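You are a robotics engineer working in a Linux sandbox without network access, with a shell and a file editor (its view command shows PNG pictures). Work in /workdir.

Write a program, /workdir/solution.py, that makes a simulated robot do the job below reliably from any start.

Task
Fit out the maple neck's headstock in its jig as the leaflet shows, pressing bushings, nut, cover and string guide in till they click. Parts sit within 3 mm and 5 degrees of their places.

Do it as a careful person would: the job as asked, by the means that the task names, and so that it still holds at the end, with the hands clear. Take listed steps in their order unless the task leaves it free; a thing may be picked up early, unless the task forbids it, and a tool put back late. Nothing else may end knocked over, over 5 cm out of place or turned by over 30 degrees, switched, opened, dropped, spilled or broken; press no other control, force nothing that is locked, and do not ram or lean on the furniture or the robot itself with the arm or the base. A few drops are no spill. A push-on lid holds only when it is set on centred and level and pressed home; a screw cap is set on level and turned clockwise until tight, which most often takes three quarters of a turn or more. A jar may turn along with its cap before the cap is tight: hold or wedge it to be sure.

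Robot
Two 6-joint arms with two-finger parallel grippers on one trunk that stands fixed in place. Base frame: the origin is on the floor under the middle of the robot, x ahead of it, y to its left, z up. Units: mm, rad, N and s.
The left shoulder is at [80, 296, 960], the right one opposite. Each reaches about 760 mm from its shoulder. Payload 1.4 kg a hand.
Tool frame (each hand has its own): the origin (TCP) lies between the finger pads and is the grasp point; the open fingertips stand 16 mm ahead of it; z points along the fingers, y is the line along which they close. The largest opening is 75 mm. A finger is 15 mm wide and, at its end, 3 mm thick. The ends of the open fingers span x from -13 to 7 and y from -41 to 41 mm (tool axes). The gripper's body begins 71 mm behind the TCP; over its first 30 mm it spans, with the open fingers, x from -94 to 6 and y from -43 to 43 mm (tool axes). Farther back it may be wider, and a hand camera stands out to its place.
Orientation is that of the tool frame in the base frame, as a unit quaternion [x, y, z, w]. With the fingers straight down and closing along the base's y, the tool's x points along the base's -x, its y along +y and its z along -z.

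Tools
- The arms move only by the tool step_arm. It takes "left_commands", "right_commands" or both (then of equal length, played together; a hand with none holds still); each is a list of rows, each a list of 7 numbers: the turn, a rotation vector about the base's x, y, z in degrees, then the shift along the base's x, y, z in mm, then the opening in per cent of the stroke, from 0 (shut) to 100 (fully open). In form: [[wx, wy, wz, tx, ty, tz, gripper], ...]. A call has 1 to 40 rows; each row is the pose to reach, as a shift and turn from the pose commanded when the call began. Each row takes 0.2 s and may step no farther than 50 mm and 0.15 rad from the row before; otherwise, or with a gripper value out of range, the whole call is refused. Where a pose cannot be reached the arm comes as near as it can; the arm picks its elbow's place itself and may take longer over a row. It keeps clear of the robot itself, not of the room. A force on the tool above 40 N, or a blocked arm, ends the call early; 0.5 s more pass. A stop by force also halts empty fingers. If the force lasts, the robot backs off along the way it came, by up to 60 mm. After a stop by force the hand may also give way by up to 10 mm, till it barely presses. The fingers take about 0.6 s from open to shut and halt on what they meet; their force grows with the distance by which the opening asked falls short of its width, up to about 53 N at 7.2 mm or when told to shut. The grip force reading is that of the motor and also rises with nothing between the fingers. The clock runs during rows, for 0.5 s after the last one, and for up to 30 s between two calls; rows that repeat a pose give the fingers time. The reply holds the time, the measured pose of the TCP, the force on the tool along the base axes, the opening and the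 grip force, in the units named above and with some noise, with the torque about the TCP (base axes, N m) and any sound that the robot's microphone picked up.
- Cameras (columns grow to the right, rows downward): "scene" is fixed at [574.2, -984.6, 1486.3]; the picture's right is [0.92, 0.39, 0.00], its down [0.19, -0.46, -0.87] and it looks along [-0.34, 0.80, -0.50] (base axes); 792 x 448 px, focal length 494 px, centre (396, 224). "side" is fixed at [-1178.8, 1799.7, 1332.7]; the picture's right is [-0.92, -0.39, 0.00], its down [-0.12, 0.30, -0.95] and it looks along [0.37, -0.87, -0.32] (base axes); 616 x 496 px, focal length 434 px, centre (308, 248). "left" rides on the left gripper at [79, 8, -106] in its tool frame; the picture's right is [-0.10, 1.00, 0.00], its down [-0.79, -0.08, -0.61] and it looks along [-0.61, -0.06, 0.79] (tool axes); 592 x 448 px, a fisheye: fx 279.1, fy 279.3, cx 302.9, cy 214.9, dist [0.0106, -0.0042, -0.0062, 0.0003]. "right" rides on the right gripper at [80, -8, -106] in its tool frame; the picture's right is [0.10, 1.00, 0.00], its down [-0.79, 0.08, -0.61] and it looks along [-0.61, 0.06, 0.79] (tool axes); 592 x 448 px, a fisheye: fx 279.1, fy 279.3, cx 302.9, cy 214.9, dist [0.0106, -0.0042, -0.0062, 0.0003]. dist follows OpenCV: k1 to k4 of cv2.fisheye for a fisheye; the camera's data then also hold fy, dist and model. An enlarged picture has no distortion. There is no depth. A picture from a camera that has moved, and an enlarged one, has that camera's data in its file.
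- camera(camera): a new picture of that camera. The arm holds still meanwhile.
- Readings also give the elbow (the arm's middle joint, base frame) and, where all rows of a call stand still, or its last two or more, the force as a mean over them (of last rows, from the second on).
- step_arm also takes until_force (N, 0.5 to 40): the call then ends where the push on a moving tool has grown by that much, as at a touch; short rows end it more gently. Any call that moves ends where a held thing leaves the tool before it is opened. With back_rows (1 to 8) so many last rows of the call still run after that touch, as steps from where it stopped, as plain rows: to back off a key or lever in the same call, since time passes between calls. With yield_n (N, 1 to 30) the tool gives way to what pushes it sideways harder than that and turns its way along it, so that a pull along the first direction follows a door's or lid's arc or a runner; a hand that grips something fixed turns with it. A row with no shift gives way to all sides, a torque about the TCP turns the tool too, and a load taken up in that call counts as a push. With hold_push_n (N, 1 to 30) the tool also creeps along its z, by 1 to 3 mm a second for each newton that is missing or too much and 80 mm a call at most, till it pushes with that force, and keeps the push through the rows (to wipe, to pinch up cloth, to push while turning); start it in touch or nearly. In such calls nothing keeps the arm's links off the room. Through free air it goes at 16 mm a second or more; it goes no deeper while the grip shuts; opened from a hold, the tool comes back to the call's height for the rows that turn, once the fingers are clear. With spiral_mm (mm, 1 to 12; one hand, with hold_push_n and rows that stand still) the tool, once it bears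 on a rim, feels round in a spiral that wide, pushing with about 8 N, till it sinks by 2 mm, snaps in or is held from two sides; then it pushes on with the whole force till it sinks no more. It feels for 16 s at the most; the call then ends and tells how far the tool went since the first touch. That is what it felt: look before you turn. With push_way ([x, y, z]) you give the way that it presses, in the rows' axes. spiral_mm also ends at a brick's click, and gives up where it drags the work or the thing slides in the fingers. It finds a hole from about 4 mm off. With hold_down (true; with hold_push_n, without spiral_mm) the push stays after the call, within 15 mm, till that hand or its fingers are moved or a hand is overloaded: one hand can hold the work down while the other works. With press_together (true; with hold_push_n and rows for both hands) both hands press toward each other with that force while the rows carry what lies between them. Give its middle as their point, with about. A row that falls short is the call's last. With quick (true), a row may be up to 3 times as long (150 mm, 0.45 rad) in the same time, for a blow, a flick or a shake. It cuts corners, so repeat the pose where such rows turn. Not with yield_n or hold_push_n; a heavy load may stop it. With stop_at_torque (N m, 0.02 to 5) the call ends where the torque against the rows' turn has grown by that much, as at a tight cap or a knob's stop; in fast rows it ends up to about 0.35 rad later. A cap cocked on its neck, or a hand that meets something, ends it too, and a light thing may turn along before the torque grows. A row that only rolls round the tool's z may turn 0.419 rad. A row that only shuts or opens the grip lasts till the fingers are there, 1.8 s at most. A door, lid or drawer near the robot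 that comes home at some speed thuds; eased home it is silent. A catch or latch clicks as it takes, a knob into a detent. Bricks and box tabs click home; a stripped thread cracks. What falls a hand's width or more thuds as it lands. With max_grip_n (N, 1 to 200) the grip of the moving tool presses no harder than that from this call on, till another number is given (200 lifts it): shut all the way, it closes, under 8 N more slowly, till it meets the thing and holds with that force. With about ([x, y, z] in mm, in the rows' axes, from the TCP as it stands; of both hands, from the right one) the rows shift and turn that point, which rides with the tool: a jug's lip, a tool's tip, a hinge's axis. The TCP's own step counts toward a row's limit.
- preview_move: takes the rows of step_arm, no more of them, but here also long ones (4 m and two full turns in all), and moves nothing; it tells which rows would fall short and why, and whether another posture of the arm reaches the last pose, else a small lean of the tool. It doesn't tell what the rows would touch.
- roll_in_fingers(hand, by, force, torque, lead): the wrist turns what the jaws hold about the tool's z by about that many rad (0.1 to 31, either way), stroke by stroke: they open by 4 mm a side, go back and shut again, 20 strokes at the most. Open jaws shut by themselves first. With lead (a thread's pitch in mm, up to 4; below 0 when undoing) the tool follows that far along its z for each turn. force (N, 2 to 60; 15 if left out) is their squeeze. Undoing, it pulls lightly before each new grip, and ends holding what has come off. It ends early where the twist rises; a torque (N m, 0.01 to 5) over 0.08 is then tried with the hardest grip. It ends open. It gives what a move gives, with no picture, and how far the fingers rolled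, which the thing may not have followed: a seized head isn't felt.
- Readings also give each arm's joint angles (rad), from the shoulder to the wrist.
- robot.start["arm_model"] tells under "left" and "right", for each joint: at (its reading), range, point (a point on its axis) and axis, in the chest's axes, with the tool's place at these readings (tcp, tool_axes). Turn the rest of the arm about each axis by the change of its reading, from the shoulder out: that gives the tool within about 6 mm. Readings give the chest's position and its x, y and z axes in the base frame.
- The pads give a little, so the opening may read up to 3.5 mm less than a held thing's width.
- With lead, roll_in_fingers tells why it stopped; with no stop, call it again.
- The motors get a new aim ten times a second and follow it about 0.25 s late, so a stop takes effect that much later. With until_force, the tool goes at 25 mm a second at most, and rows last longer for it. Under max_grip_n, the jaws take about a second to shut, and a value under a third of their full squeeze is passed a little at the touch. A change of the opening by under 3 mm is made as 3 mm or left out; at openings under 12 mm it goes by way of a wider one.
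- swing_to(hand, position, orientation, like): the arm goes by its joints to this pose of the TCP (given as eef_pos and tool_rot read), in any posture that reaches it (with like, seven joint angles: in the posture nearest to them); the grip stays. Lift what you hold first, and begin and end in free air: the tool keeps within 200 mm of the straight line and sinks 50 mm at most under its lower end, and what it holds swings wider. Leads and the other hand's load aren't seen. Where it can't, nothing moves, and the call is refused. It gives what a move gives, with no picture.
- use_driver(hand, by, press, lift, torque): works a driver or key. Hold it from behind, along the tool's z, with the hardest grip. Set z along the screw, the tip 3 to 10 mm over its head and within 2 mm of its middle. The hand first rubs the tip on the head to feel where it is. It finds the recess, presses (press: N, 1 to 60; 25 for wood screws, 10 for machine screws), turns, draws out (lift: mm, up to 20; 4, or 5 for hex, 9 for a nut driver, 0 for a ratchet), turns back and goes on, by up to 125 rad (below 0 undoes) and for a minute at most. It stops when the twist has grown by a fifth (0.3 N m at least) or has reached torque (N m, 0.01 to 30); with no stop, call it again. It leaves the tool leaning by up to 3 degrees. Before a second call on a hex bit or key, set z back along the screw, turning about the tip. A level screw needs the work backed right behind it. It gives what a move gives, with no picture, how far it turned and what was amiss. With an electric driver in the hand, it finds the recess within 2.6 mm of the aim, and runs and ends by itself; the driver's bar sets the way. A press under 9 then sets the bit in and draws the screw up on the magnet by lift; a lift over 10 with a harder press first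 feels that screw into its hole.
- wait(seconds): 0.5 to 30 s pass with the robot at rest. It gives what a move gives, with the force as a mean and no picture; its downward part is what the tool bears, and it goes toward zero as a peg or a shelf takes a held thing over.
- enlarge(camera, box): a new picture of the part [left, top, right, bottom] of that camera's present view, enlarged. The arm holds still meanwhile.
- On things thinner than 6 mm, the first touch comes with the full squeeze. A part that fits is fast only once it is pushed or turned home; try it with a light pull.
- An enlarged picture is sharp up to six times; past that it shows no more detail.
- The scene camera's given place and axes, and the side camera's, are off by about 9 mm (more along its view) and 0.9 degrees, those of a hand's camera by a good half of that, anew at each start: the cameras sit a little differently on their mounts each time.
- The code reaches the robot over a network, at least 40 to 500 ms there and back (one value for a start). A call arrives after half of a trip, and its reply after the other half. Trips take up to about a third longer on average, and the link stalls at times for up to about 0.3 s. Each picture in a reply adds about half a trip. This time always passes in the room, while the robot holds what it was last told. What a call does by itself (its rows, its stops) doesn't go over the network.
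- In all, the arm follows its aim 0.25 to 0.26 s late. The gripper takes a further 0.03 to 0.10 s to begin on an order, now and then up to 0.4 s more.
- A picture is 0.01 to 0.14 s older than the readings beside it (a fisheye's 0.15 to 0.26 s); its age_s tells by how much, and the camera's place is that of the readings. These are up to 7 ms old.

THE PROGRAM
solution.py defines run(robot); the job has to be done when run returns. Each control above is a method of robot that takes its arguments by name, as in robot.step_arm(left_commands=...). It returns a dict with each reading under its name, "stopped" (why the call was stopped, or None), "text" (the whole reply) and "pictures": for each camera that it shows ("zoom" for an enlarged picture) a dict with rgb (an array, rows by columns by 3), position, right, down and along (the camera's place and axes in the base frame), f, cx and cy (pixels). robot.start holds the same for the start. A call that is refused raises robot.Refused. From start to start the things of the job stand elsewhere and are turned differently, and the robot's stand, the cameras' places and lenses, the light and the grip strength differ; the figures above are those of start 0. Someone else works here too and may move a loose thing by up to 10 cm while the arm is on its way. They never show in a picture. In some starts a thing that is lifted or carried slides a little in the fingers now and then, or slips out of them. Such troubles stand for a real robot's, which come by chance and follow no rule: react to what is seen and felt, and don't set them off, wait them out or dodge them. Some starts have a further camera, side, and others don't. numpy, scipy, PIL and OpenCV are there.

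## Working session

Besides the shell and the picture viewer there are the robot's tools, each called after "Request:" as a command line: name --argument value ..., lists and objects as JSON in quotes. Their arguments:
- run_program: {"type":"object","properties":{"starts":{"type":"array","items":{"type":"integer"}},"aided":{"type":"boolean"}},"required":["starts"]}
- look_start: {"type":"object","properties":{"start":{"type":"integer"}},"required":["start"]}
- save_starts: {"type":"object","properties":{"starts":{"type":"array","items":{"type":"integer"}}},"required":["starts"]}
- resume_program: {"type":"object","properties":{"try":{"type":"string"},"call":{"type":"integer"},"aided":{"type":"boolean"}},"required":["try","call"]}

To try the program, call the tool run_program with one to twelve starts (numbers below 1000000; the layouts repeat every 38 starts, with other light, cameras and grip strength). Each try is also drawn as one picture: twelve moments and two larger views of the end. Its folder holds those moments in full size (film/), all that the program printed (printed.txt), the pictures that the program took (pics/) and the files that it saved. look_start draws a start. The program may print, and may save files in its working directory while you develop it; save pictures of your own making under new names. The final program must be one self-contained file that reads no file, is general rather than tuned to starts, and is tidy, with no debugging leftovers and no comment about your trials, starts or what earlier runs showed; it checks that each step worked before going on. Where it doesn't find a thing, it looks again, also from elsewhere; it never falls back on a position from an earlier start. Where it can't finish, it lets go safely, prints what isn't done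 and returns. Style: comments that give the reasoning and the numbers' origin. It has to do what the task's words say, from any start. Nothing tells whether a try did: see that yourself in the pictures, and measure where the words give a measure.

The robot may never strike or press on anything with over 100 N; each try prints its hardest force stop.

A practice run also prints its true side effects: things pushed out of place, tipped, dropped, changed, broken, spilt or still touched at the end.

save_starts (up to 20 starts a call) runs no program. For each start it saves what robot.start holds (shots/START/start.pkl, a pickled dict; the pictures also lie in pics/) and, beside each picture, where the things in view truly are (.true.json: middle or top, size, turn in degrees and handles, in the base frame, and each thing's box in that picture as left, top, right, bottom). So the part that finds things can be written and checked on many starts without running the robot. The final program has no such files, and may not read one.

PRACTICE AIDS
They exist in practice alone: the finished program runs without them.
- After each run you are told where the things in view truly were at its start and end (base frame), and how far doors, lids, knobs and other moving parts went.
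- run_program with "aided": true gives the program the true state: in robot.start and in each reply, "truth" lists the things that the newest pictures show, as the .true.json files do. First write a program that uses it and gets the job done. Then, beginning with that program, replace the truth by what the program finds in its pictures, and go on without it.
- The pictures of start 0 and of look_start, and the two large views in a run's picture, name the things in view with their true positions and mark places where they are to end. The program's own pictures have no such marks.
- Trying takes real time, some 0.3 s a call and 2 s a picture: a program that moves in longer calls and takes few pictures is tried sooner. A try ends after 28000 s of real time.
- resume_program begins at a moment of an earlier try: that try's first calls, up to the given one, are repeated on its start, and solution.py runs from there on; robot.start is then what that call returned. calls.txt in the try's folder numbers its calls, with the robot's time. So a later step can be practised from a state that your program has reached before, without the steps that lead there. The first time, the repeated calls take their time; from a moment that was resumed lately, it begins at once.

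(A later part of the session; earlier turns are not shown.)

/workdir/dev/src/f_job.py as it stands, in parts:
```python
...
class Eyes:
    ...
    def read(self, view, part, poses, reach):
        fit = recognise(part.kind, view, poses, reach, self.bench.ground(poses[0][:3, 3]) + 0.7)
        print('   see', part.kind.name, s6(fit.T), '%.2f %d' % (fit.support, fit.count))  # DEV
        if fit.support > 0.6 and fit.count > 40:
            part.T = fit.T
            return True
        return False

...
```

Request:
run_program --starts '[0,5,7,11]' --aided true

```text
start 0: the program ran to its end; ended at 277 s after 155 calls; force stops 0; side effects: hs head5 is still touched; picture: runs/035_start0/film.png
truly, at the start (base frame, mm): fretted maple neck middle [406.0, 137.0, 753.0], turned -90.0 degrees; gold machine head middle [500.0, 94.0, 760.0], turned -75.0 degrees; gold machine head middle [508.0, 4.0, 760.0], turned -113.0 degrees; gold machine head middle [575.0, -28.0, 760.0], turned 179.0 degrees; gold machine head middle [534.0, -140.0, 760.0], turned -105.0 degrees; gold machine head middle [704.0, -242.0, 760.0], turned -175.0 degrees; gold machine head middle [530.0, -186.0, 760.0], turned 97.0 degrees; gold bushing middle [537.0, 444.0, 757.0], turned -85.0 degrees; gold bushing middle [525.0, 413.0, 757.0], turned -90.0 degrees; gold bushing middle [525.0, 376.0, 757.0], turned -90.0 degrees; gold bushing middle [535.0, 343.0, 757.0], turned -84.0 degrees; gold bushing middle [523.0, 311.0, 757.0], turned -77.0 degrees; gold bushing middle [514.0, 262.0, 757.0], turned -92.0 degrees; truss rod cover middle [525.0, 215.0, 753.0], turned -90.0 degrees; silver string guide middle [525.0, 173.0, 753.0], turned -90.0 degrees; white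 string nut middle [525.0, 137.0, 757.0], turned -90.0 degrees
truly, at the end (base frame, mm): fretted maple neck middle [406.0, 137.0, 753.0], turned -90.0 degrees; gold machine head middle [659.0, -152.0, 777.0], turned -90.0 degrees; gold machine head middle [659.0, -191.0, 777.0], turned -90.0 degrees; gold machine head middle [575.0, -28.0, 760.0], turned 179.0 degrees; gold machine head middle [659.0, -114.0, 777.0], turned -90.0 degrees; gold machine head middle [704.0, -242.0, 760.0], turned -175.0 degrees; gold machine head middle [294.0, -401.0, 942.0], turned 76.0 degrees; gold bushing middle [537.0, 444.0, 757.0], turned -85.0 degrees; gold bushing middle [525.0, 413.0, 757.0], turned -90.0 degrees; gold bushing middle [525.0, 376.0, 757.0], turned -90.0 degrees; gold bushing middle [535.0, 343.0, 757.0], turned -84.0 degrees; gold bushing middle [523.0, 311.0, 757.0], turned -77.0 degrees; gold bushing middle [514.0, 262.0, 757.0], turned -92.0 degrees; truss rod cover middle [525.0, 215.0, 753.0], turned -90.0 degrees; silver string guide middle [525.0, 173.0, 753.0], turned -90.0 degrees; white string nut middle [525.0, 137.0, 757.0], turned -90.0 degrees
56  1.44 -5.58] [-0.18  0.32  0.13]
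   sink   [-1.21 -0.35 -5.87] [-0.26  0.59 -0.16]
   line [ 0.21  0.01  0.08 -0.05 -0.05  0.11] 0.94 162
   seated machine head [ 0.09  0.33  0.01 -0.08 -0.2   0.02] 0.93 202
move machine head [471.96  97.09 739.98  -0.04  -0.27  16.25] cost 0.79 right [ 634.12 -144.2   756.92   -0.01   -0.06    0.88] True tilt 30
   see machine head [470.14  96.07 739.91   0.11  -0.06  16.69] 0.94 207
   land 1 [-0.2   0.73 -0.3 ] [0. 0. 0.]
   grip [-0.03  0.72  0.37] 4.7
   held [ 0.77 -0.02 -0.14  0.13  0.15  0.1 ] 0.89 148
   base [ 0.65 -0.04  0.1   0.07 -0.07  0.08] 0.96 196
   land 1 [ 1.28 -0.37  0.3 ] [0. 0. 0.]
   land   [ 1.22 -2.08  1.7 ] [-5.48 -5.38 -0.08]
   touch  [-0.51 -2.22 -1.87] [-5.51 -5.27  0.02]
   slide  [-2.27  0.54 -6.11] [-5.68 -5.33 -0.08]
   right  [-2.44  1.27 -5.52] [0.02 0.16 0.09]
   sink   [-1.69 -0.49 -5.98] [-0.06  0.52 -0.04]
   line [ 0.55 -0.16  0.11 -0.08  0.09 -0.06] 0.98 217
   seated machine head [ 0.04  0.27  0.11 -0.04 -0.16  0.26] 0.98 172
move machine head [480.98  15.46 739.98   0.11  -0.02 -22.18] cost 0.81 right [ 634.7  -182.19  756.93   -0.01   -0.06    0.88] True tilt 30
   see machine head [479.96  15.01 739.93  -0.06  -0.1  -21.86] 0.91 240
   land 1 [0.51 0.93 1.2 ] [0. 0. 0.]
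   grip [-1.15  0.84 -0.72] 4.7
   held [-0.68 -0.51 -0.14 -0.36  0.74  0.51] 0.73 169
   base [ 0.05 -0.28  0.35 -0.01 -0.02 -0.01] 0.97 113
   land 2 [0.33 0.31 0.37] [ 1.37 -0.27  0.83]
   land   [ 2.15 -2.79  1.63] [-5.75 -5.41 -0.05]
   touch  [ 1.71 -2.29 -1.66] [-5.73 -5.45 -0.16]
   slide  [-2.4   0.13 -3.71] [-5.72 -5.29 -0.19]
   right  [-2.34  0.69 -5.23] [-0.08  0.51  0.04]
   sink   [-1.92 -0.04 -5.83] [0.26 0.47 0.03]
   line [ 0.15 -0.01  0.31  0.01  0.03  0.07] 0.98 98
   seated machine head [ 0.2   0.21  0.09 -0.08 -0.12 -0.17] 0.92 202
move machine head [ 531.19 -177.01  739.99    0.01   -0.06 -172.3 ] cost 0.50 right [ 591.54 -106.85  756.87    0.09   -0.02 -179.12] True tilt 25
   see machine head [ 530.74 -177.41  739.96   -0.1    -0.2  -172.25] 0.97 237
   land 4 [-0.32 -0.31 -0.23] [-0.31  0.38 -0.08]
   grip [ 0.47 -0.16  0.04] 4.7
   held [-0.34 -0.39  0.02  0.66  0.84 -0.34] 0.77 162
   base [ 0.2  -0.31 -0.08 -0.05  0.   -0.06] 0.99 147
MISHAP the right arm cannot reach [ 592. -110.  810.]
Stopped: the right arm cannot reach [ 590. -109.  847.]. Not done: the machine heads, the neck, the bushings, the nut, the truss rod cover, the string guide
calls 155 pics 62 real 150 s cpu 26 s

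start 5: the program ran to its end; ended at 1249 s after 725 calls; force stops 0; side effects: none; picture: runs/035_start5/film.png
truly, at the start (base frame, mm): fretted maple neck middle [307.0, 2.0, 753.0], turned -90.0 degrees; gold machine head middle [445.0, -334.0, 760.0], turned -18.0 degrees; gold machine head middle [453.0, -18.0, 760.0], turned 96.0 degrees; gold machine head middle [395.0, -259.0, 760.0], turned -86.0 degrees; gold machine head middle [392.0, -187.0, 760.0], turned 165.0 degrees; gold machine head middle [401.0, -122.0, 760.0], turned -62.0 degrees; gold machine head middle [469.0, -120.0, 760.0], turned -167.0 degrees; gold bushing middle [430.0, 362.0, 757.0], turned -78.0 degrees; gold bushing middle [430.0, 326.0, 757.0], turned -86.0 degrees; gold bushing middle [418.0, 292.0, 757.0], turned -94.0 degrees; gold bushing middle [418.0, 246.0, 757.0], turned -94.0 degrees; gold bushing middle [419.0, 209.0, 757.0], turned -96.0 degrees; gold bushing middle [415.0, 155.0, 757.0], turned -96.0 degrees; truss rod cover middle [425.0, 115.0, 753.0], turned -90.0 degrees; silver string guide middle [425.0, 73.0, 753.0], turned -90.0 degrees; white string nut middle [425.0, 37.0, 757.0], turned -90.0 degrees
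truly, at the end (base frame, mm): fretted maple neck middle [525.0, 2.0, 784.0], turned -90.0 degrees; gold machine head middle [559.0, -291.0, 777.0], turned -90.0 degrees; gold machine head middle [491.0, -215.0, 777.0], turned 90.0 degrees; gold machine head middle [559.0, -253.0, 777.0], turned -90.0 degrees; gold machine head middle [491.0, -253.0, 777.0], turned 90.0 degrees; gold machine head middle [559.0, -215.0, 777.0], turned -90.0 degrees; gold machine head middle [491.0, -291.0, 777.0], turned 90.0 degrees; gold bushing middle [546.0, -291.0, 783.0], turned 75.0 degrees; gold bushing middle [504.0, -215.0, 783.0], turned 140.0 degrees; gold bushing middle [504.0, -253.0, 783.0], turned -110.0 degrees; gold bushing middle [546.0, -253.0, 783.0], turned -166.0 degrees; gold bushing middle [504.0, -291.0, 783.0], turned -122.0 degrees; gold bushing middle [546.0, -215.0, 783.0], turned -154.0 degrees; truss rod cover middle [525.0, -177.0, 783.0], turned -90.0 degrees; silver string guide middle [525.0, -234.0, 786.0], turned -119.0 degrees; white string nut middle [525.0, -138.0, 797.0], turned -90.0 degrees
92 -0.16 -2.05] False
   press 14 [-1.42 -0.22 -2.55] False
   press 17 [-2.38 -0.53 -3.18] False
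   press 20 [-3.83 -1.01 -4.76] False
   press 23 [-4.12 -1.02 -3.68] False
   held [ 0.09  0.   -0.07 -0.09 -0.15 -0.13] 1.00 107
   base [-0.62  0.54  0.12  0.05  0.04  0.04] 0.93 69
   land 3 [-1.13 -0.37 -0.25] [-0.07  1.31  1.22]
   land   [3.22 2.47 2.26] [ 8.64 -8.63  0.07]
   touch  [ 2.77  2.18 -1.94] [ 8.46 -8.42 -0.1 ]
   slide  [-0.18 -0.79 -3.52] [ 8.61 -8.83  0.11]
   right  [-0.22 -1.25 -6.54] [-0.08  0.38  0.01]
   sink   [-0.08 -0.5  -6.5 ] [ 0.02  0.08 -0.05]
   press 8 [-0.36 -1.23 -1.14] False
   press 11 [-1.02 -0.79 -1.77] False
   press 14 [-1.11 -1.62 -2.05] False
   press 17 [-2.23 -0.26 -2.88] False
   press 20 [-4.87 -0.99 -4.89] False
   press 23 [-4.9  -1.12 -4.73] False
   line [-0.65 -0.19  0.22  0.11 -0.01 -0.07] 0.95 22
   land 2 [-0.42  0.63 -1.  ] [-0.61  0.72  1.4 ]
   press 8 [-0.57 -0.29 -1.4 ] False
   press 11 [-1.   -1.01 -2.3 ] False
   #690 heard: snap
   press 14 [-1.67 -0.   -3.55] True
   line [-0.33 -0.15  0.2   0.13  0.04 -0.11] 1.00 24
   seated truss rod cover [ 0.26  0.81 -0.1  -0.19  0.24 -0.1 ] 1.00 136
   line [-0.32  1.13  0.11  0.16  0.04  0.02] 0.93 67
   line [-0.39  0.85  0.11  0.04  0.02 -0.07] 0.97 63
   seated truss rod cover [-0.11  0.05  0.47 -0.02 -0.34 -0.05] 0.88 372
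== checkpoint 6 call 698
move string guide [422.15  81.14 743.8    0.03   0.01   0.92] cost 0.12 right [ 528.39 -225.23  776.78   -0.11    0.12  -28.9 ] True tilt 15
   see string guide [423.02  80.59 743.8   -0.02   0.01   0.92] 0.87 167
   land 4 [ 0.08 -0.62 -1.07] [-1.92  0.21 -1.62]
   grip [ 0.66 -0.49  0.93] 10.4
   held [-0.15 -0.21 -0.1   0.27  0.14  0.  ] 0.90 119
   base [-0.14  0.81 -0.03 -0.04 -0.    0.06] 1.00 44
   land 2 [ 0.16 -0.7   1.95] [-0.47  0.42  1.08]
   land   [1.11 0.51 0.05] [ -0.07 -14.94  -0.17]
   touch  [ 1.36  0.38 -0.15] [ -0.2  -15.01  -0.07]
   slide  [-1.06  0.49 -0.67] [  0.44 -14.95  -0.03]
   right  [-2.39 -0.34 -0.44] [0.16 0.19 0.03]
   #715 heard: snap
   sink   [-1.12 -0.74 -7.69] [-0.32  0.53  0.02]
   line [-0.49 -0.16  0.12  0.05 -0.03  0.05] 1.00 45
   seated string guide [-0.92  0.77 -0.04 -0.13 -0.02  0.  ] 0.77 167
   line [-0.87  1.24  0.02  0.1  -0.01 -0.07] 0.94 80
   line [-0.75  0.67  0.01  0.06 -0.03 -0.05] 1.00 87
   seated string guide [-0.07 -0.12 -0.25 -0.08 -0.06 -0.  ] 0.88 349
== checkpoint 7 call 724
The headstock is fitted out.
calls 725 pics 134 real 766 s cpu 66 s

start 7: the program ran to its end; ended at 683 s after 361 calls; force stops 0; side effects: none; picture: runs/035_start7/film.png
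truly, at the start (base frame, mm): fretted maple neck middle [356.0, -10.0, 753.0], turned -90.0 degrees; gold machine head middle [440.0, -75.0, 760.0], turned 11.0 degrees; gold machine head middle [441.0, 4.0, 760.0], turned 75.0 degrees; gold machine head middle [433.0, -139.0, 760.0], turned -82.0 degrees; gold machine head middle [464.0, -190.0, 760.0], turned 115.0 degrees; gold machine head middle [460.0, -272.0, 760.0], turned 10.0 degrees; gold machine head middle [528.0, -369.0, 760.0], turned -35.0 degrees; gold bushing middle [465.0, 355.0, 757.0], turned -84.0 degrees; gold bushing middle [469.0, 321.0, 757.0], turned -104.0 degrees; gold bushing middle [466.0, 274.0, 757.0], turned -90.0 degrees; gold bushing middle [475.0, 239.0, 757.0], turned -90.0 degrees; gold bushing middle [487.0, 208.0, 757.0], turned -89.0 degrees; gold bushing middle [481.0, 157.0, 757.0], turned -86.0 degrees; truss rod cover middle [475.0, 115.0, 753.0], turned -90.0 degrees; silver string guide middle [475.0, 73.0, 753.0], turned -90.0 degrees; white string nut middle [475.0, 37.0, 757.0], turned -90.0 degrees
truly, at the end (base frame, mm): fretted maple neck middle [356.0, -10.0, 753.0], turned -90.0 degrees; gold machine head middle [609.0, -291.0, 777.0], turned -90.0 degrees; gold machine head middle [369.0, -382.0, 760.0], turned 91.0 degrees; gold machine head middle [609.0, -215.0, 777.0], turned -90.0 degrees; gold machine head middle [541.0, -215.0, 777.0], turned 90.0 degrees; gold machine head middle [460.0, -272.0, 760.0], turned 10.0 degrees; gold machine head middle [609.0, -253.0, 777.0], turned -90.0 degrees; gold bushing middle [465.0, 355.0, 757.0], turned -84.0 degrees; gold bushing middle [469.0, 321.0, 757.0], turned -104.0 degrees; gold bushing middle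 [466.0, 274.0, 757.0], turned -90.0 degrees; gold bushing middle [475.0, 239.0, 757.0], turned -90.0 degrees; gold bushing middle [487.0, 208.0, 757.0], turned -89.0 degrees; gold bushing middle [481.0, 157.0, 757.0], turned -86.0 degrees; truss rod cover middle [475.0, 115.0, 753.0], turned -90.0 degrees; silver string guide middle [475.0, 73.0, 753.0], turned -90.0 degrees; white string nut middle [475.0, 37.0, 757.0], turned -90.0 degrees
5  0.29 -0.01 -0.92  3.38 -0.52] 0.91 173
   base [ 0.11  0.04 -0.23 -0.05  0.06  0.  ] 0.96 159
MISHAP the right arm cannot reach [ 563. -247.  806.]
   held [-0.01 -0.22  0.02  0.71 -0.34 -0.16] 0.99 178
move machine head [ 394.8  -380.2   739.67   -0.     -0.   -179.22] cost 0.04 right [ 563.27 -249.56  756.86    0.11   -0.02 -179.16] True tilt 10
   see machine head [ 394.95 -380.79  739.66   -0.11   -0.17 -179.24] 0.96 225
   land 2 [-0.61 -0.11  0.11] [ 0.8  -1.01 -0.05]
   grip [ 0.59 -0.1  -0.21] 4.6
   held [ 0.83  0.3   0.03 -0.92  1.32  0.28] 0.91 172
   base [ 0.12 -0.1  -0.45 -0.03  0.04 -0.06] 0.98 174
MISHAP the right arm cannot reach [ 564. -249.  806.]
   held [-0.03 -0.43  0.01  1.41 -0.23 -0.17] 0.98 178
move machine head [ 393.93 -380.47  739.67   -0.     -0.   -179.45] cost 0.04 right [ 563.27 -249.56  756.86    0.11   -0.02 -179.16] True tilt 10
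   see machine head [ 393.5  -381.12  739.63   -0.15   -0.05 -179.42] 0.96 225
   land 2 [-1.24 -0.57  1.11] [ 0.92 -1.31  1.92]
   grip [ 1.04 -0.55 -1.3 ] 4.6
   held [ 0.21  0.23  0.02 -0.64  1.22  0.35] 0.92 175
   base [ 0.34 -0.33 -0.21 -0.06  0.11 -0.05] 0.98 182
MISHAP the right arm cannot reach [ 564. -249.  805.]
   held [ 0.01 -0.27 -0.02  1.09 -0.12 -0.15] 0.98 178
move machine head [ 394.01 -379.6   739.67   -0.     -0.   -179.24] cost 0.04 right [ 563.27 -249.56  756.86    0.11   -0.02 -179.16] True tilt 10
   see machine head [ 393.94 -380.34  739.63   -0.13   -0.26 -179.06] 0.96 226
   land 2 [-0.83 -0.77 -0.42] [ 1.   -0.22  1.31]
   grip [ 0.9  -0.75  0.27] 4.6
   held [-0.11  0.16  0.08 -0.66  1.83  0.66] 0.92 175
   base [ 0.01  0.18 -0.48 -0.01  0.13 -0.  ] 0.98 167
MISHAP the right arm cannot reach [ 563. -249.  806.]
   held [ 0.01 -0.41  0.06  1.36 -0.2  -0.16] 0.99 177
move machine head [ 395.05 -379.26  739.67   -0.     -0.   -178.78] cost 0.04 right [ 563.27 -249.56  756.86    0.11   -0.02 -179.16] True tilt 10
   see machine head [ 393.91 -381.07  739.64   -0.1    -0.09 -178.63] 0.96 226
   land 1 [-0.29  0.5   1.21] [0. 0. 0.]
   grip [ 0.07  0.51 -1.24] 4.6
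   held [ 0.17  0.26  0.01 -0.84  1.22  0.84] 0.90 177
   base [-0.01  0.03 -0.3  -0.01  0.09  0.02] 0.97 158
MISHAP the right arm cannot reach [ 564. -250.  799.]
   held [-0.02 -0.24 -0.01  1.09 -0.24 -0.21] 0.99 176
Stopped: the right arm cannot reach [ 564. -250.  799.]. Not done: the machine heads, the neck, the bushings, the nut, the truss rod cover, the string guide
calls 361 pics 92 real 325 s cpu 33 s

start 11: the program ran to its end; ended at 1513 s after 773 calls; force stops 0; side effects: none; picture: runs/035_start11/film.png
truly, at the start (base frame, mm): fretted maple neck middle [317.0, -125.0, 753.0], turned -92.0 degrees; gold machine head middle [441.0, -124.0, 760.0], turned -30.0 degrees; gold machine head middle [395.0, -211.0, 760.0], turned -9.0 degrees; gold machine head middle [449.0, -223.0, 760.0], turned -113.0 degrees; gold machine head middle [430.0, -288.0, 760.0], turned -102.0 degrees; gold machine head middle [421.0, -505.0, 760.0], turned -119.0 degrees; gold machine head middle [409.0, -346.0, 760.0], turned -157.0 degrees; gold bushing middle [434.0, 245.0, 757.0], turned -94.0 degrees; gold bushing middle [425.0, 213.0, 757.0], turned -90.0 degrees; gold bushing middle [425.0, 176.0, 757.0], turned -90.0 degrees; gold bushing middle [425.0, 139.0, 757.0], turned -90.0 degrees; gold bushing middle [419.0, 107.0, 757.0], turned -98.0 degrees; gold bushing middle [432.0, 68.0, 757.0], turned -88.0 degrees; truss rod cover middle [425.0, 15.0, 753.0], turned -90.0 degrees; silver string guide middle [425.0, -27.0, 753.0], turned -90.0 degrees; white string nut middle [425.0, -66.0, 757.0], turned -92.0 degrees
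truly, at the end (base frame, mm): fretted maple neck middle [524.0, -98.0, 784.0], turned -90.0 degrees; gold machine head middle [559.0, -391.0, 777.0], turned -90.0 degrees; gold machine head middle [491.0, -315.0, 777.0], turned 90.0 degrees; gold machine head middle [491.0, -391.0, 777.0], turned 90.0 degrees; gold machine head middle [559.0, -353.0, 777.0], turned -90.0 degrees; gold machine head middle [559.0, -315.0, 777.0], turned -90.0 degrees; gold machine head middle [491.0, -353.0, 777.0], turned 90.0 degrees; gold bushing middle [503.0, -391.0, 783.0], turned -141.0 degrees; gold bushing middle [503.0, -353.0, 783.0], turned -164.0 degrees; gold bushing middle [503.0, -315.0, 783.0], turned -151.0 degrees; gold bushing middle [545.0, -353.0, 783.0], turned -144.0 degrees; gold bushing middle [545.0, -391.0, 783.0], turned -97.0 degrees; gold bushing middle [545.0, -315.0, 783.0], turned -117.0 degrees; truss rod cover middle [524.0, -277.0, 783.0], turned -91.0 degrees; silver string guide middle [524.0, -334.0, 786.0], turned -120.0 degrees; white string nut middle [524.0, -238.0, 797.0], turned -90.0 degrees
se
   press 20 [-0.55 -0.45 -1.67] False
   press 23 [-0.81 -0.55 -2.05] False
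   held [ 0.03  0.37 -0.09  3.57  0.06  2.42] 1.00 106
   base [-0.19 -0.22 -0.16  0.09  0.2  -0.01] 0.98 46
   land 1 [ 0.34 -1.11  1.25] [0. 0. 0.]
   land   [1.8  3.24 0.75] [ 8.37 -8.25  0.06]
   touch  [ 3.25  3.89 -2.17] [ 8.15 -8.26  0.05]
   slide  [ 0.37 -0.04 -3.25] [ 8.27 -8.44  0.32]
   right  [-0.48 -0.67 -5.36] [-0.1   0.4   0.26]
   sink   [-0.07  0.31 -5.55] [0.   0.16 0.03]
   press 8 [-0.42 -0.19 -0.82] False
   press 11 [-0.5  -0.64 -1.19] False
   press 14 [-0.84 -0.2  -1.68] False
   press 17 [-0.51 -0.21 -1.45] False
   press 20 [-0.7  -0.57 -1.72] False
   press 23 [-0.92 -0.55 -2.09] False
   line [-0.16  0.05 -0.06  0.07  0.05 -0.1 ] 1.00 18
   land 1 [-0.25  0.51  0.83] [0. 0. 0.]
   press 8 [-0.48 -0.07 -0.73] False
   press 11 [-0.98  0.18 -1.8 ] False
   press 14 [-0.67  0.37 -1.29] False
   #733 heard: snap
   press 17 [-0.58 -0.32 -2.22] True
   line [-0.01  0.09 -0.09  0.07  0.03 -0.12] 1.00 19
   seated truss rod cover [ 0.03 -0.38 -0.11 -0.14  0.29 -0.98] 1.00 135
   line [-1.02  0.31  0.05  0.1   0.   -0.05] 0.95 58
   line [-0.56 -0.08 -0.18  0.01  0.16 -0.03] 0.98 59
   seated truss rod cover [-0.16  0.05  0.41  0.25  0.1  -0.97] 0.82 373
== checkpoint 6 call 741
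move string guide [430.81 -29.63 743.83   0.     0.01   0.38] cost 0.00 right [ 532.65 -334.84  776.93    0.09   -0.27  -29.61] True tilt 5
   see string guide [430.89 -27.84 743.83   0.01   0.02   0.38] 0.82 170
   land 5 [-0.02  1.21  0.77] [-0.53  0.21  0.41]
   grip [-0.66  1.05 -0.72] 10.4
   held [ 0.12  0.16 -0.06  0.85 -0.13  0.  ] 0.80 88
   base [-0.72 -0.07 -0.54  0.03  0.16  0.09] 1.00 58
   land 4 [ 0.73 -0.06  0.47] [-0.47 -0.08  0.75]
   land   [ 0.95 -0.29  1.53] [ -0.26 -14.93   0.2 ]
   touch  [ 1.22 -0.11 -3.93] [ -0.4  -14.92   0.08]
   slide  [ 0.54  0.65 -3.92] [ -0.   -15.22   0.18]
   right  [-0.61  0.37 -6.88] [ 0.12  0.36 -0.12]
   sink   [ 0.66  0.52 -6.57] [ 0.39 -0.05 -0.01]
   press 8 [-0.08 -0.63 -1.18] False
   #763 heard: snap
   press 11 [-0.43 -0.24 -2.5 ] True
   line [-0.26  0.23 -0.2  -0.02  0.03  0.05] 1.00 48
   seated string guide [-0.3  -0.04 -0.01  0.1   0.28 -0.  ] 0.88 170
   line [-0.36 -0.58  0.03 -0.    0.05  0.05] 1.00 80
   line [-0.53 -0.05 -0.15  0.01  0.02  0.07] 1.00 77
   seated string guide [-0.13  0.06 -0.46 -0.36  0.32 -0.  ] 0.79 344
== checkpoint 7 call 772
The headstock is fitted out.
calls 773 pics 134 real 957 s cpu 49 s
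```

View /workdir/runs/035_start11/film.png

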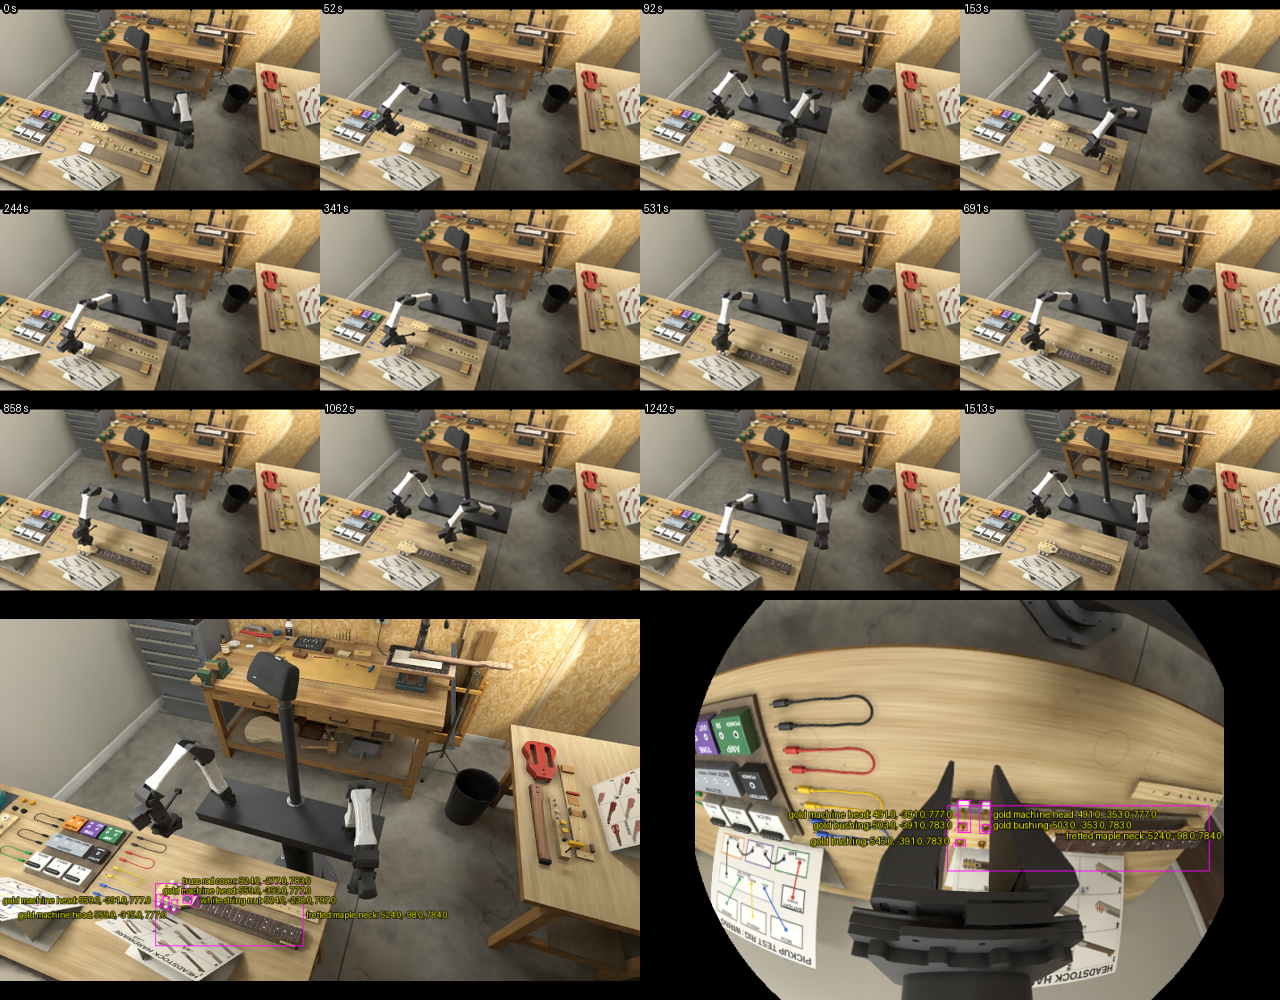

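```bash
cd /workdir; for s in 0 5 7 11; do echo == $s; grep -n "MISHAP\|SLID\|checkpoint\|#[0-9]* [^h]\|heard: [^s]" runs/035_start$s/printed.txt | cut -c1-170 | uniq | head -24; done
```

```text
== 0
50:== checkpoint 1 call 87
99:MISHAP the right arm cannot reach [ 592. -110.  810.]
== 5
42:== checkpoint 1 call 78
135:== checkpoint 2 call 189
169:== checkpoint 3 call 239
408:== checkpoint 4 call 598
429:== checkpoint 5 call 622
487:== checkpoint 6 call 698
506:== checkpoint 7 call 724
== 7
42:== checkpoint 1 call 78
105:MISHAP the right arm cannot reach [ 563. -252.  799.]
113:MISHAP the right arm cannot reach [ 563. -251.  799.]
121:MISHAP the right arm cannot reach [ 563. -249.  806.]
129:MISHAP the right arm cannot reach [ 563. -250.  799.]
137:MISHAP the right arm cannot reach [ 563. -249.  805.]
145:MISHAP the right arm cannot reach [ 563. -249.  804.]
153:MISHAP the right arm cannot reach [ 562. -249.  805.]
169:MISHAP the right arm cannot reach [ 563. -247.  806.]
177:MISHAP the right arm cannot reach [ 564. -249.  806.]
185:MISHAP the right arm cannot reach [ 564. -249.  805.]
193:MISHAP the right arm cannot reach [ 563. -249.  806.]
201:MISHAP the right arm cannot reach [ 564. -250.  799.]
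== 11
42:== checkpoint 1 call 78
135:== checkpoint 2 call 188
173:== checkpoint 3 call 240
406:== checkpoint 4 call 587
464:== checkpoint 5 call 661
470:   SLID [ 0.38 -0.22 -0.67 -2.41  0.93 -1.79] 0.97 104
524:== checkpoint 6 call 741
545:== checkpoint 7 call 772
```

```bash
cd /workdir; sed -n 136,290p runs/035_start5/printed.txt | cut -c1-130 | grep -v "^   land [0-9]\|^   see\|^   line\|^post"
```

```text
neck grip right [120  10   0   0] 0.050326446986648184 0.2968705576216448 2.8422505283592727
neck grip left [470   0   0   0] 0.0 0.41654977679984206 2.8788379310629275
   neck right [-0.18 -0.81 -0.22  0.   -0.03 -0.01] 0.97 267
   neck left [-0.07  0.77 -0.15  0.05  0.17  0.01] 0.89 239
[43.2, 54.8]
   neck right [-1.13  0.62 -0.9  -0.36 -0.43  0.31] 0.99 174
   neck left [-0.28  0.71  0.11  0.14 -0.12  0.13] 0.87 174
   neck right [ 0.04  0.03  0.19  0.17 -0.27 -0.05] 0.95 172
   neck left [ 0.01  0.03 -0.04 -0.08  0.28 -0.01] 0.88 173
   neck left [ 0.01 -0.02  0.04 -0.12  0.08 -0.01] 0.90 173
   neck right [ 0.   -0.04  0.09 -0.02 -0.32 -0.  ] 0.97 170
   miss 41.0 [ 0.72  1.45 -1.75] [ 0.21  1.45 -0.51] buttons [ 0.93  0.74 -0.48 -0.05  0.01  0.24] 1.00 42
   neck right [ 0.01  0.02  0.33 -0.04 -0.18 -0.05] 0.95 170
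   miss 30.0 [ 0.85 -1.04  2.18] [ 0.62 -1.04 -0.56] buttons [ 0.69  0.46  0.54 -0.01  0.02  0.09] 0.91 95
   neck right [ 0.    0.04  0.01  0.13 -0.18 -0.05] 0.96 165
   miss 30.0 [-1.61 -0.36 -0.5 ] [-0.93 -0.36 -1.48] buttons [-0.02 -0.07  0.18 -0.03  0.02  0.11] 0.97 92
   neck right [-0.01 -0.02 -0.09 -0.01  0.14 -0.06] 0.96 168
   miss 30.0 [-0.46 -0.33  1.11] [-0.53 -0.33 -0.14] buttons [ 0.5   0.45 -0.02 -0.02  0.02  0.11] 0.93 92
   neck right [-0.01 -0.04  0.01 -0.02  0.03  0.01] 0.95 169
   miss 19.0 [ 0.33 -0.31  1.45] [ 0.23 -0.31 -0.72] buttons [ 0.83  0.54  0.15 -0.02 -0.01  0.26] 0.89 129
   neck right [-0.    0.05  0.15  0.06 -0.23 -0.03] 0.89 167
   miss 3 [-0.1   0.68  1.54] [-0.72  0.68 -1.49] buttons [ 1.07  0.77  1.1  -0.01 -0.04  0.17] 0.77 216
   neck right [-0.   -0.01 -0.14 -0.02  0.09 -0.  ] 0.88 163
   miss 0 [-0.36  0.52  0.03] [-0.25  0.52  0.01] buttons [ 0.27 -0.08  0.58 -0.   -0.02 -0.42] 0.74 219
neck [ 0.32 -0.74  0.4  -0.06  0.2   0.02] 1.00 260
== checkpoint 3 call 239
move bushing [411.1  162.37 751.79  -0.03  -0.02   0.92] cost 0.59 right [ 549.02 -205.83  777.91   -0.14    0.09  -58.9 ] True ti
   grip [-0.5   1.32  1.06] 13.0
   held [ 0.85  0.85  0.22 -1.8   1.   -0.  ] 0.98 121
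   base [-0.32 -0.11 -0.06  0.02  0.04  0.12] 0.99 126
   post [-0.16  0.32  0.  ] 0.93 116
   land   [ 2.38 -0.15  1.3 ] [-0.2  11.94  0.05]
   touch  [ 2.24 -2.12 -1.99] [-0.34 11.83 -0.11]
   slide  [ 0.45 -1.66 -2.06] [-0.19 12.1  -0.06]
   right  [ 0.55 -1.66 -1.32] [-0.33 -0.21 -0.35]
   sink   [ 0.82 -1.28 -2.09] [-0.33 -0.28 -0.05]
   held [-1.33 -1.39  0.01  1.03 -0.74 -0.  ] 0.98 122
   base [-0.42  0.02 -0.01 -0.02  0.04  0.  ] 0.99 132
   post [-0.03  0.37  0.01] 0.91 115
   land   [1.7  1.62 1.55] [-10.36   6.17  -0.05]
   touch  [ 1.18  1.59 -1.34] [-10.65   6.07   0.11]
   slide  [-0.73 -1.26 -4.62] [-11.03   6.19  -0.03]
   right  [-0.74 -1.42 -9.79] [-0.58  0.38 -0.04]
   sink   [ -0.56  -1.25 -12.47] [-0.15  0.16  0.1 ]
   thread [-0.35 -1.    2.63  0.01  0.09 -0.  ]
   thread [-0.86 -1.19  1.9  -0.17  0.02  0.06]
   press 8 [-0.36 -0.36 -0.49] False
   press 11 [-0.89  0.5  -1.1 ] False
   press 14 [-1.26  0.16 -1.69] False
   press 17 [-2.02 -0.02 -2.51] False
   press 20 [-5.05 -0.73 -4.36] False
   press 23 [-5.19 -0.75 -4.65] False
   press 8 [-0.7  -0.5  -1.07] False
   press 11 [-1.3   0.28 -2.18] False
   press 14 [-1.95  0.14 -2.98] False
   #286 heard: snap
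   press 17 [-1.97 -0.01 -3.81] True
   seated bushing [-0.22 -0.15 -0.07  0.58  0.65  0.  ] 0.98 49
move bushing [412.54 253.75 751.8   -0.03   0.01   0.91] cost 1.39 left [308.83  -2.52 739.44   0.     0.     0.  ] False tilt 5
   grip [0.25 0.6  0.7 ] 12.8
   held [ 0.33 -0.34 -0.01  0.83  2.29 -0.  ] 0.94 102
move bushing [308.05  -3.92 739.44   0.     0.     0.  ] cost 0.16 right [ 549.75 -243.82  777.95   -0.15    0.07  -73.9 ] True ti
   grip [ 0.15 -0.28  0.84] 12.8
   held [-0.08 -0.14  0.04 -0.39  1.02 -0.  ] 0.94 109
   base [-0.29  0.03  0.16  0.11  0.08  0.04] 0.99 94
   post [0.46 0.16 0.  ] 0.92 114
   land   [-2.18  0.64  3.55] [  0.13 -11.98  -0.09]
   touch  [-3.76  1.18 -2.31] [  0.18 -12.01   0.16]
   slide  [-2.27  0.68 -2.42] [ -0.04 -12.23   0.32]
   right  [-2.09  0.91 -1.31] [ 0.06  0.36 -0.05]
   sink   [-2.4   0.89 -1.71] [0.06 0.35 0.06]
   held [-0.54 -0.57 -0.05  0.1  -0.48 -0.  ] 0.96 107
   base [-0.47 -0.21  0.06  0.08  0.05  0.17] 0.97 94
   post [0.44 0.16 0.01] 0.93 114
   land   [-1.   -2.24  0.83] [10.25 -5.96  0.07]
   touch  [-1.43 -3.52 -1.68] [10.26 -6.05 -0.17]
   slide  [ 0.07  0.35 -1.4 ] [10.64 -5.88  0.14]
   right  [  0.88   0.26 -11.93] [-0.04 -0.25 -0.32]
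   sink   [ 0.36 -0.5  -7.39] [-0.28  0.1   0.05]
   thread [-0.13 -0.2   5.64 -0.06  0.26 -0.06]
   thread [ 0.43  1.04  3.16  0.44  0.12 -0.13]
   thread [0.   0.58 1.5  0.02 0.18 0.36]
   press 8 [-0.55 -0.3  -0.61] False
   press 11 [-0.68 -0.35 -1.01] False
   press 14 [-0.88 -0.26 -1.61] False
   press 17 [-1.11 -0.05 -2.12] False
   press 20 [-2.36 -0.1  -3.13] False
   press 23 [-1.54 -0.12 -2.96] False
   press 8 [-0.05  0.08 -1.22] False
   press 11 [ 0.04 -0.15 -0.79] False
   press 14 [-0.52  0.1  -2.13] False
   press 17 [-0.46  0.27 -1.87] False
   press 20 [-0.82 -0.25 -3.11] False
   #356 heard: snap
   press 23 [-1.22  0.02 -4.44] True
   seated bushing [-0.   -0.01 -0.13  0.97  0.71  0.  ] 0.97 59
move bushing [422.44 369.98 751.8    0.     0.01   0.92] cost 1.43 left [ 308.83   -2.52  739.44   -0.     -0.   -105.  ] False ti
   grip [ 0.72  0.87 -0.49] 12.8
   held [ 0.13  0.32 -0.03 -1.58  0.6   0.  ] 0.92 100
move bushing [ 310.52   -1.46  739.44   -0.     -0.   -105.  ] cost 0.18 right [ 550.48 -281.81  778.      0.16    0.15  151.1 ] T
   grip [0.08 0.12 0.25] 12.8
   held [-0.12  0.06 -0.01 -0.83 -1.31  0.  ] 0.92 106
   base [ 0.17  0.43  0.23  0.2  -0.05  0.01] 0.96 69
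   post [ 0.12  0.01 -0.  ] 0.96 112
   land   [ 2.24 -1.13  0.64] [ 0.03 11.62 -0.1 ]
   touch  [ 3.01 -0.65 -2.44] [ 0.22 11.45 -0.13]
   slide  [ 1.53 -0.48 -2.03] [ 0.13 11.97  0.3 ]
   right  [-1.52  0.69 -2.2 ] [0.49 0.28 0.01]
   sink   [ -0.31   1.31 -13.53] [ 0.29 -0.22  0.01]
   thread [-0.18  0.72  1.89  0.08  0.13  0.04]
   thread [ 0.02  0.42  1.65 -0.22 -0.56 -0.12]
   press 8 [-0.61 -0.43 -1.29] False
   press 11 [-0.5  -0.46 -1.61] False
   press 14 [-0.96 -0.75 -2.08] False
   press 17 [-1.15 -0.88 -2.22] False
   press 20 [-1.09 -0.82 -2.1 ] False
   press 23 [-1.54 -0.8  -3.26] False
   press 8 [-0.21 -0.23 -1.21] False
   press 11 [-0.41 -0.01 -1.7 ] False
   press 14 [-0.38  0.38 -2.02] False
   press 17 [-0.54 -0.73 -1.81] False
   press 20 [-0.65  0.19 -2.5 ] False
   #420 heard: snap
   press 23 [-0.73 -0.39 -3.3 ] True
```

```bash
cd /workdir; sed -n 388,505p runs/035_start11/printed.txt | cut -c1-130 | grep -v "^   land [0-9]\|^   see\|^   line\|^post\|press 11\|press 17"
```

```text
   press 8 [-0.51 -0.22 -1.16] False
   press 14 [-0.34  0.27 -1.06] False
   press 20 [-1.32  0.11 -2.01] False
   #579 heard: snap
   press 23 [-1.27 -0.23 -3.74] True
   seated bushing [-0.19 -0.22  0.   -0.21  0.58  0.  ] 0.94 53
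   seated bushing [-0.14 -0.23 -0.27 -0.21  0.07  0.  ] 0.87 100
   seated bushing [-0.01 -0.02 -0.51 -0.26  0.24 -0.  ] 1.00 100
   seated bushing [ 0.02 -0.21 -0.32 -0.59 -0.29  0.  ] 0.91 96
   seated bushing [ 0.11  0.06 -0.51 -0.13 -0.34 -0.  ] 0.93 114
   seated bushing [ 0.18 -0.07 -0.39 -0.21 -0.85 -0.  ] 1.00 109
   seated bushing [-0.04 -0.11 -0.14 -0.43 -0.14  0.  ] 1.00 114
== checkpoint 4 call 587
move nut [430.74 -69.17 751.85  -0.04  -0.06  -1.95] cost 0.03 right [ 531.94 -239.15  791.45    0.01   -0.28    0.39] True tilt 5
   grip [-0.53 -0.37 -0.43] 5.0
   held [-0.95 -0.02 -0.    0.77 -0.41  0.18] 1.00 72
   base [ 0.53 -0.55  0.13 -0.01  0.21  0.05] 0.97 71
   land   [-0.66 -2.72  0.35] [-5.1   0.11  0.05]
   touch  [-0.96 -2.05 -1.24] [-5.12 -0.06  0.16]
   slide  [-0.64  0.93 -3.87] [-5.24  0.47  0.12]
   right  [-0.65  1.89 -4.18] [-0.04  0.34  0.45]
   sink   [-0.49  0.56 -4.33] [-0.03  0.22  0.13]
   press 8 [-0.16 -0.56 -1.12] False
   press 14 [-0.25 -0.51 -0.99] False
   press 20 [-0.9  -0.76 -2.35] False
   press 23 [-0.71 -0.62 -2.16] False
   held [-0.04 -0.01  0.   -0.69  0.68 -0.  ] 1.00 71
   base [-0.2  -0.15  0.37  0.07  0.16 -0.01] 0.99 72
   land   [-0.19 -1.65  2.97] [-4.74 -0.07  0.01]
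   touch  [ 0.18 -1.46 -1.58] [-4.87 -0.25  0.23]
   slide  [-0.26  0.41 -4.48] [-5.11  0.39  0.18]
   right  [-0.22  1.67 -4.42] [-0.01  0.49  0.3 ]
   sink   [ 0.    0.2  -4.94] [ 0.13  0.15 -0.01]
   press 8 [-0.34 -0.04 -1.16] False
   press 14 [-0.54 -0.6  -1.58] False
   press 20 [-0.88 -0.88 -2.22] False
   press 23 [-0.88 -0.47 -1.98] False
   held [ 0.1   0.03  0.01 -0.13 -0.28 -0.11] 1.00 71
   base [-0.55 -0.08 -0.12  0.04  0.19 -0.05] 0.97 70
   land   [ 0.27 -1.2   2.69] [-4.86 -0.29  0.19]
   touch  [ 0.39 -0.36 -4.14] [-4.85  0.    0.31]
   slide  [1.39 1.35 0.45] [-4.89 -0.2   0.25]
   right  [ 0.3   1.71 -3.88] [0.22 0.07 0.25]
   sink   [ 0.87 -0.04 -4.11] [ 0.04 -0.41  0.15]
   press 8 [-0.48 -0.07 -0.85] False
   press 14 [-0.5  -0.18 -0.91] False
   press 20 [-0.9  -0.49 -1.8 ] False
   press 23 [-1.48 -0.74 -2.84] False
   press 8 [-0.22 -0.63 -1.  ] False
   #653 heard: snap
   press 14 [-0.47 -0.62 -2.62] True
   seated nut [-0.26  0.02 -0.05 -0.1   0.19  0.53] 1.00 98
   seated nut [-0.14  0.02 -0.1  -0.14  0.17  0.35] 0.92 193
== checkpoint 5 call 661
move truss rod cover [430.46  12.45 747.81  -0.04  -0.03   0.41] cost 1.47 right [ 532.27 -277.84  777.04    0.01   -0.28    0.39]
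   grip [ 0.19  1.   -0.51] 28.9
   held [ 0.52  0.18 -0.08  1.62 -4.45  0.87] 0.69 105
   SLID [ 0.38 -0.22 -0.67 -2.41  0.93 -1.79] 0.97 104
   base [ 0.76 -0.1  -0.35  0.08  0.3  -0.04] 1.00 52
   land   [2.44 2.57 1.99] [ 8.66 -8.66  0.15]
   touch  [ 2.05  3.23 -1.58] [ 8.77 -8.33  0.18]
   slide  [-0.51 -1.58 -2.91] [ 8.23 -8.38  0.05]
   right  [-1.12 -1.65 -5.57] [-0.3   0.35 -0.09]
   sink   [-0.6  -0.52 -5.25] [-0.12 -0.09  0.01]
   press 8 [-0.41 -0.48 -1.13] False
   press 14 [-0.44 -0.76 -1.2 ] False
   press 20 [-1.22 -1.03 -2.37] False
   press 23 [-1.08 -0.85 -2.15] False
   held [-0.03  0.14 -0.04  1.99 -0.28  1.06] 0.97 106
   base [-0.2  -0.48 -0.34  0.04  0.21 -0.01] 0.98 55
   land   [ 2.75 -1.89  1.34] [-8.58 -8.39  0.13]
   touch  [ 1.05 -1.65 -3.48] [-8.71 -7.99  0.37]
   slide  [ 0.32  0.48 -3.97] [-8.5  -8.49  0.18]
   right  [-0.98  1.31 -6.14] [-0.06  0.14  0.16]
   sink   [-0.24  0.18 -6.05] [-0.17  0.36  0.04]
   press 8 [-0.34 -0.11 -0.82] False
   press 14 [-0.49 -0.44 -1.7 ] False
   press 20 [-0.55 -0.45 -1.67] False
   press 23 [-0.81 -0.55 -2.05] False
   held [ 0.03  0.37 -0.09  3.57  0.06  2.42] 1.00 106
   base [-0.19 -0.22 -0.16  0.09  0.2  -0.01] 0.98 46
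   land   [1.8  3.24 0.75] [ 8.37 -8.25  0.06]
   touch  [ 3.25  3.89 -2.17] [ 8.15 -8.26  0.05]
   slide  [ 0.37 -0.04 -3.25] [ 8.27 -8.44  0.32]
   right  [-0.48 -0.67 -5.36] [-0.1   0.4   0.26]
   sink   [-0.07  0.31 -5.55] [0.   0.16 0.03]
```

```bash
cd /workdir; cat > dev/stat.py <<'E'
import sys,glob,re
for d in sorted(sum([glob.glob('/workdir/runs/%s*'%a) for a in sys.argv[1:]],[])):
    try: L=open(d+'/dev.txt').read().split('\n')
    except FileNotFoundError: L=open(d+'/printed.txt').read().split('\n')
    out=[];cur=None;notes=[]
    for l in L:
        if l.startswith('move '):
            k=l.split()[1][0]+('' if 'True' in l else '>');cur=[k.replace('m','h').replace('t','c').replace('s','g'),0,''];out.append(cur)
        elif l.startswith('neck grip right'): cur=['N',0,''];out.append(cur)
        elif l.startswith('   sink') or l.startswith('   miss'): cur[1]+=1
        elif l.startswith('   press') and 'True' in l: cur[2]+='@'+l.split()[1]
        elif 'SLID' in l: cur[2]+='s'
        elif 'MISHAP' in l:
            notes.append(l[7:90])
            if cur: cur[2]+='!'
        elif l.startswith(('Stopped','Traceback','The headstock','calls ')): notes.append(l[:110])
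    print(d.split('/')[-1],' '.join('%s%s%s'%(k,n or '',x) for k,n,x in out));print('      ',' | '.join(notes[-8:]))
E
python3 dev/stat.py 035; grep -A14 "^move bushing.*True" runs/035_start11/printed.txt | grep "move\|held\|land  \|touch\|slide\|sink" | cut -c1-135
```

```text
035_start0 h1 h1 h1 h!
       the right arm cannot reach [ 592. -110.  810.] | Stopped: the right arm cannot reach [ 590. -109.  847.]. Not done: the machine heads, the neck, the bushings,  | calls 155 pics 62 real 150 s cpu 26 s
035_start11 h1 h1 h1 h1 h1 h1 N9 b1@23 b1@17 b1@20 b1@17 b> b2@20 b> b1@23 n3@14 c3s@17 g1@11
       The headstock is fitted out. | calls 773 pics 134 real 957 s cpu 49 s
035_start5 h1 h1 h1 h1 h1 h1 N7 b2@17 b> b2@23 b> b1@23 b> b1@20 b> b1@17 b> b1@17 n1@11 c3@14 g1
       The headstock is fitted out. | calls 725 pics 134 real 766 s cpu 66 s
035_start7 h1 h1 h1 h1 h! h! h! h! h! h! h! h1! h! h! h! h!
       the right arm cannot reach [ 562. -249.  805.] | the right arm cannot reach [ 563. -247.  806.] | the right arm cannot reach [ 564. -249.  806.] | the right arm cannot reach [ 564. -249.  805.] | the right arm cannot reach [ 563. -249.  806.] | the right arm cannot reach [ 564. -250.  799.] | Stopped: the right arm cannot reach [ 564. -250.  799.]. Not done: the machine heads, the neck, the bushings,  | calls 361 pics 92 real 325 s cpu 33 s
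move bushing [436.78  66.1  751.82  -0.01  -0.02   0.38] cost 0.25 right [ 553.52 -315.7   778.24    0.09   -0.27  -29.61] True tilt 15
   held [ 0.71  0.61  0.13 -1.15  0.93  0.  ] 0.96 105
   land   [-1.83 -0.07  1.54] [  0.31 -12.08   0.01]
   touch  [-2.42  0.52 -2.57] [  0.23 -11.91  -0.1 ]
   slide  [ 1.52  0.39 -2.77] [ -0.36 -11.94   0.08]
   sink   [  1.36   0.29 -10.41] [ 0.17 -0.05  0.14]
move bushing [428.97 136.94 751.82  -0.04   0.07   0.35] cost 0.58 right [ 553.78 -353.7   778.23    0.16   -0.25  -59.61] True tilt 25
   held [ 0.14  0.27 -0.03 -3.92 -5.36  0.  ] 0.94 126
   land   [1.54 0.39 1.39] [ 0.14 12.03  0.19]
   touch  [ 1.65  0.29 -1.89] [-0.01 12.    0.17]
   slide  [-0.36  0.37 -4.5 ] [-0.27 11.77 -0.1 ]
   sink   [  0.34  -0.57 -10.63] [-0.29 -0.64  0.06]
move bushing [423.37 104.67 751.83  -0.01   0.06   0.38] cost 0.75 right [ 554.03 -391.7   778.23    0.01   -0.28    0.39] True tilt 25
   held [ 1.09 -0.13  0.22 -0.01  1.1  -0.  ] 1.00 117
   land   [1.83 0.55 1.45] [-0.1  12.23 -0.05]
   touch  [ 2.55  0.49 -2.58] [-0.24 12.08 -0.08]
   slide  [-0.21 -0.2  -4.76] [-0.25 12.35  0.16]
   sink   [ 0.27  0.12 -9.16] [ 0.01  0.06 -0.05]
move bushing [428.92 173.71 751.82   0.04   0.03   0.39] cost 0.88 right [ 511.52 -315.98  778.03    0.16   -0.25  -59.61] True tilt 30
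   held [-0.48 -0.89  0.05 -2.09 -2.65 -0.  ] 0.96 81
   land   [ 1.53 -0.64  0.32] [-0.18 11.94  0.11]
   touch  [ 1.47  0.05 -2.1 ] [-0.29 11.99  0.11]
   slide  [-0.82 -0.21 -3.28] [-0.08 11.82  0.17]
   sink   [-0.32 -0.48 -5.98] [-0.36 -0.1   0.23]
move bushing [338.57  13.7  739.29   0.     0.   -30.  ] cost 0.05 right [ 511.78 -353.98  778.03    0.19   -0.23  -74.61] True tilt 5
   held [-0.16 -0.15 -0.03 -0.91 -0.17  0.  ] 0.82 67
   land   [-1.77 -0.48  3.71] [  0.09 -11.88   0.14]
   touch  [-2.9  -1.16 -3.04] [ -0.09 -12.15   0.23]
   slide  [-2.07 -1.23 -3.  ] [ -0.58 -11.68   0.25]
   sink   [-1.01 -0.46 -1.54] [0.04 0.2  0.04]
   held [-0.09 -0.75  0.03  0.42  0.14  0.  ] 0.84 75
move bushing [339.89  14.11 739.29   0.     0.   -15.  ] cost 0.07 right [ 512.04 -391.98  778.02    0.12   -0.26  -44.61] True tilt 5
   held [-0.31 -0.2   0.03 -1.21  0.18  0.  ] 0.81 97
   land   [-1.01  0.34  2.07] [  0.2  -11.76   0.46]
   touch  [-2.05 -0.52 -2.74] [ -0.08 -11.57   0.47]
   slide  [ 1.47  0.06 -7.36] [ -0.44 -11.95   0.09]
   sink   [  0.04   0.58 -10.87] [0.13 0.36 0.12]
```

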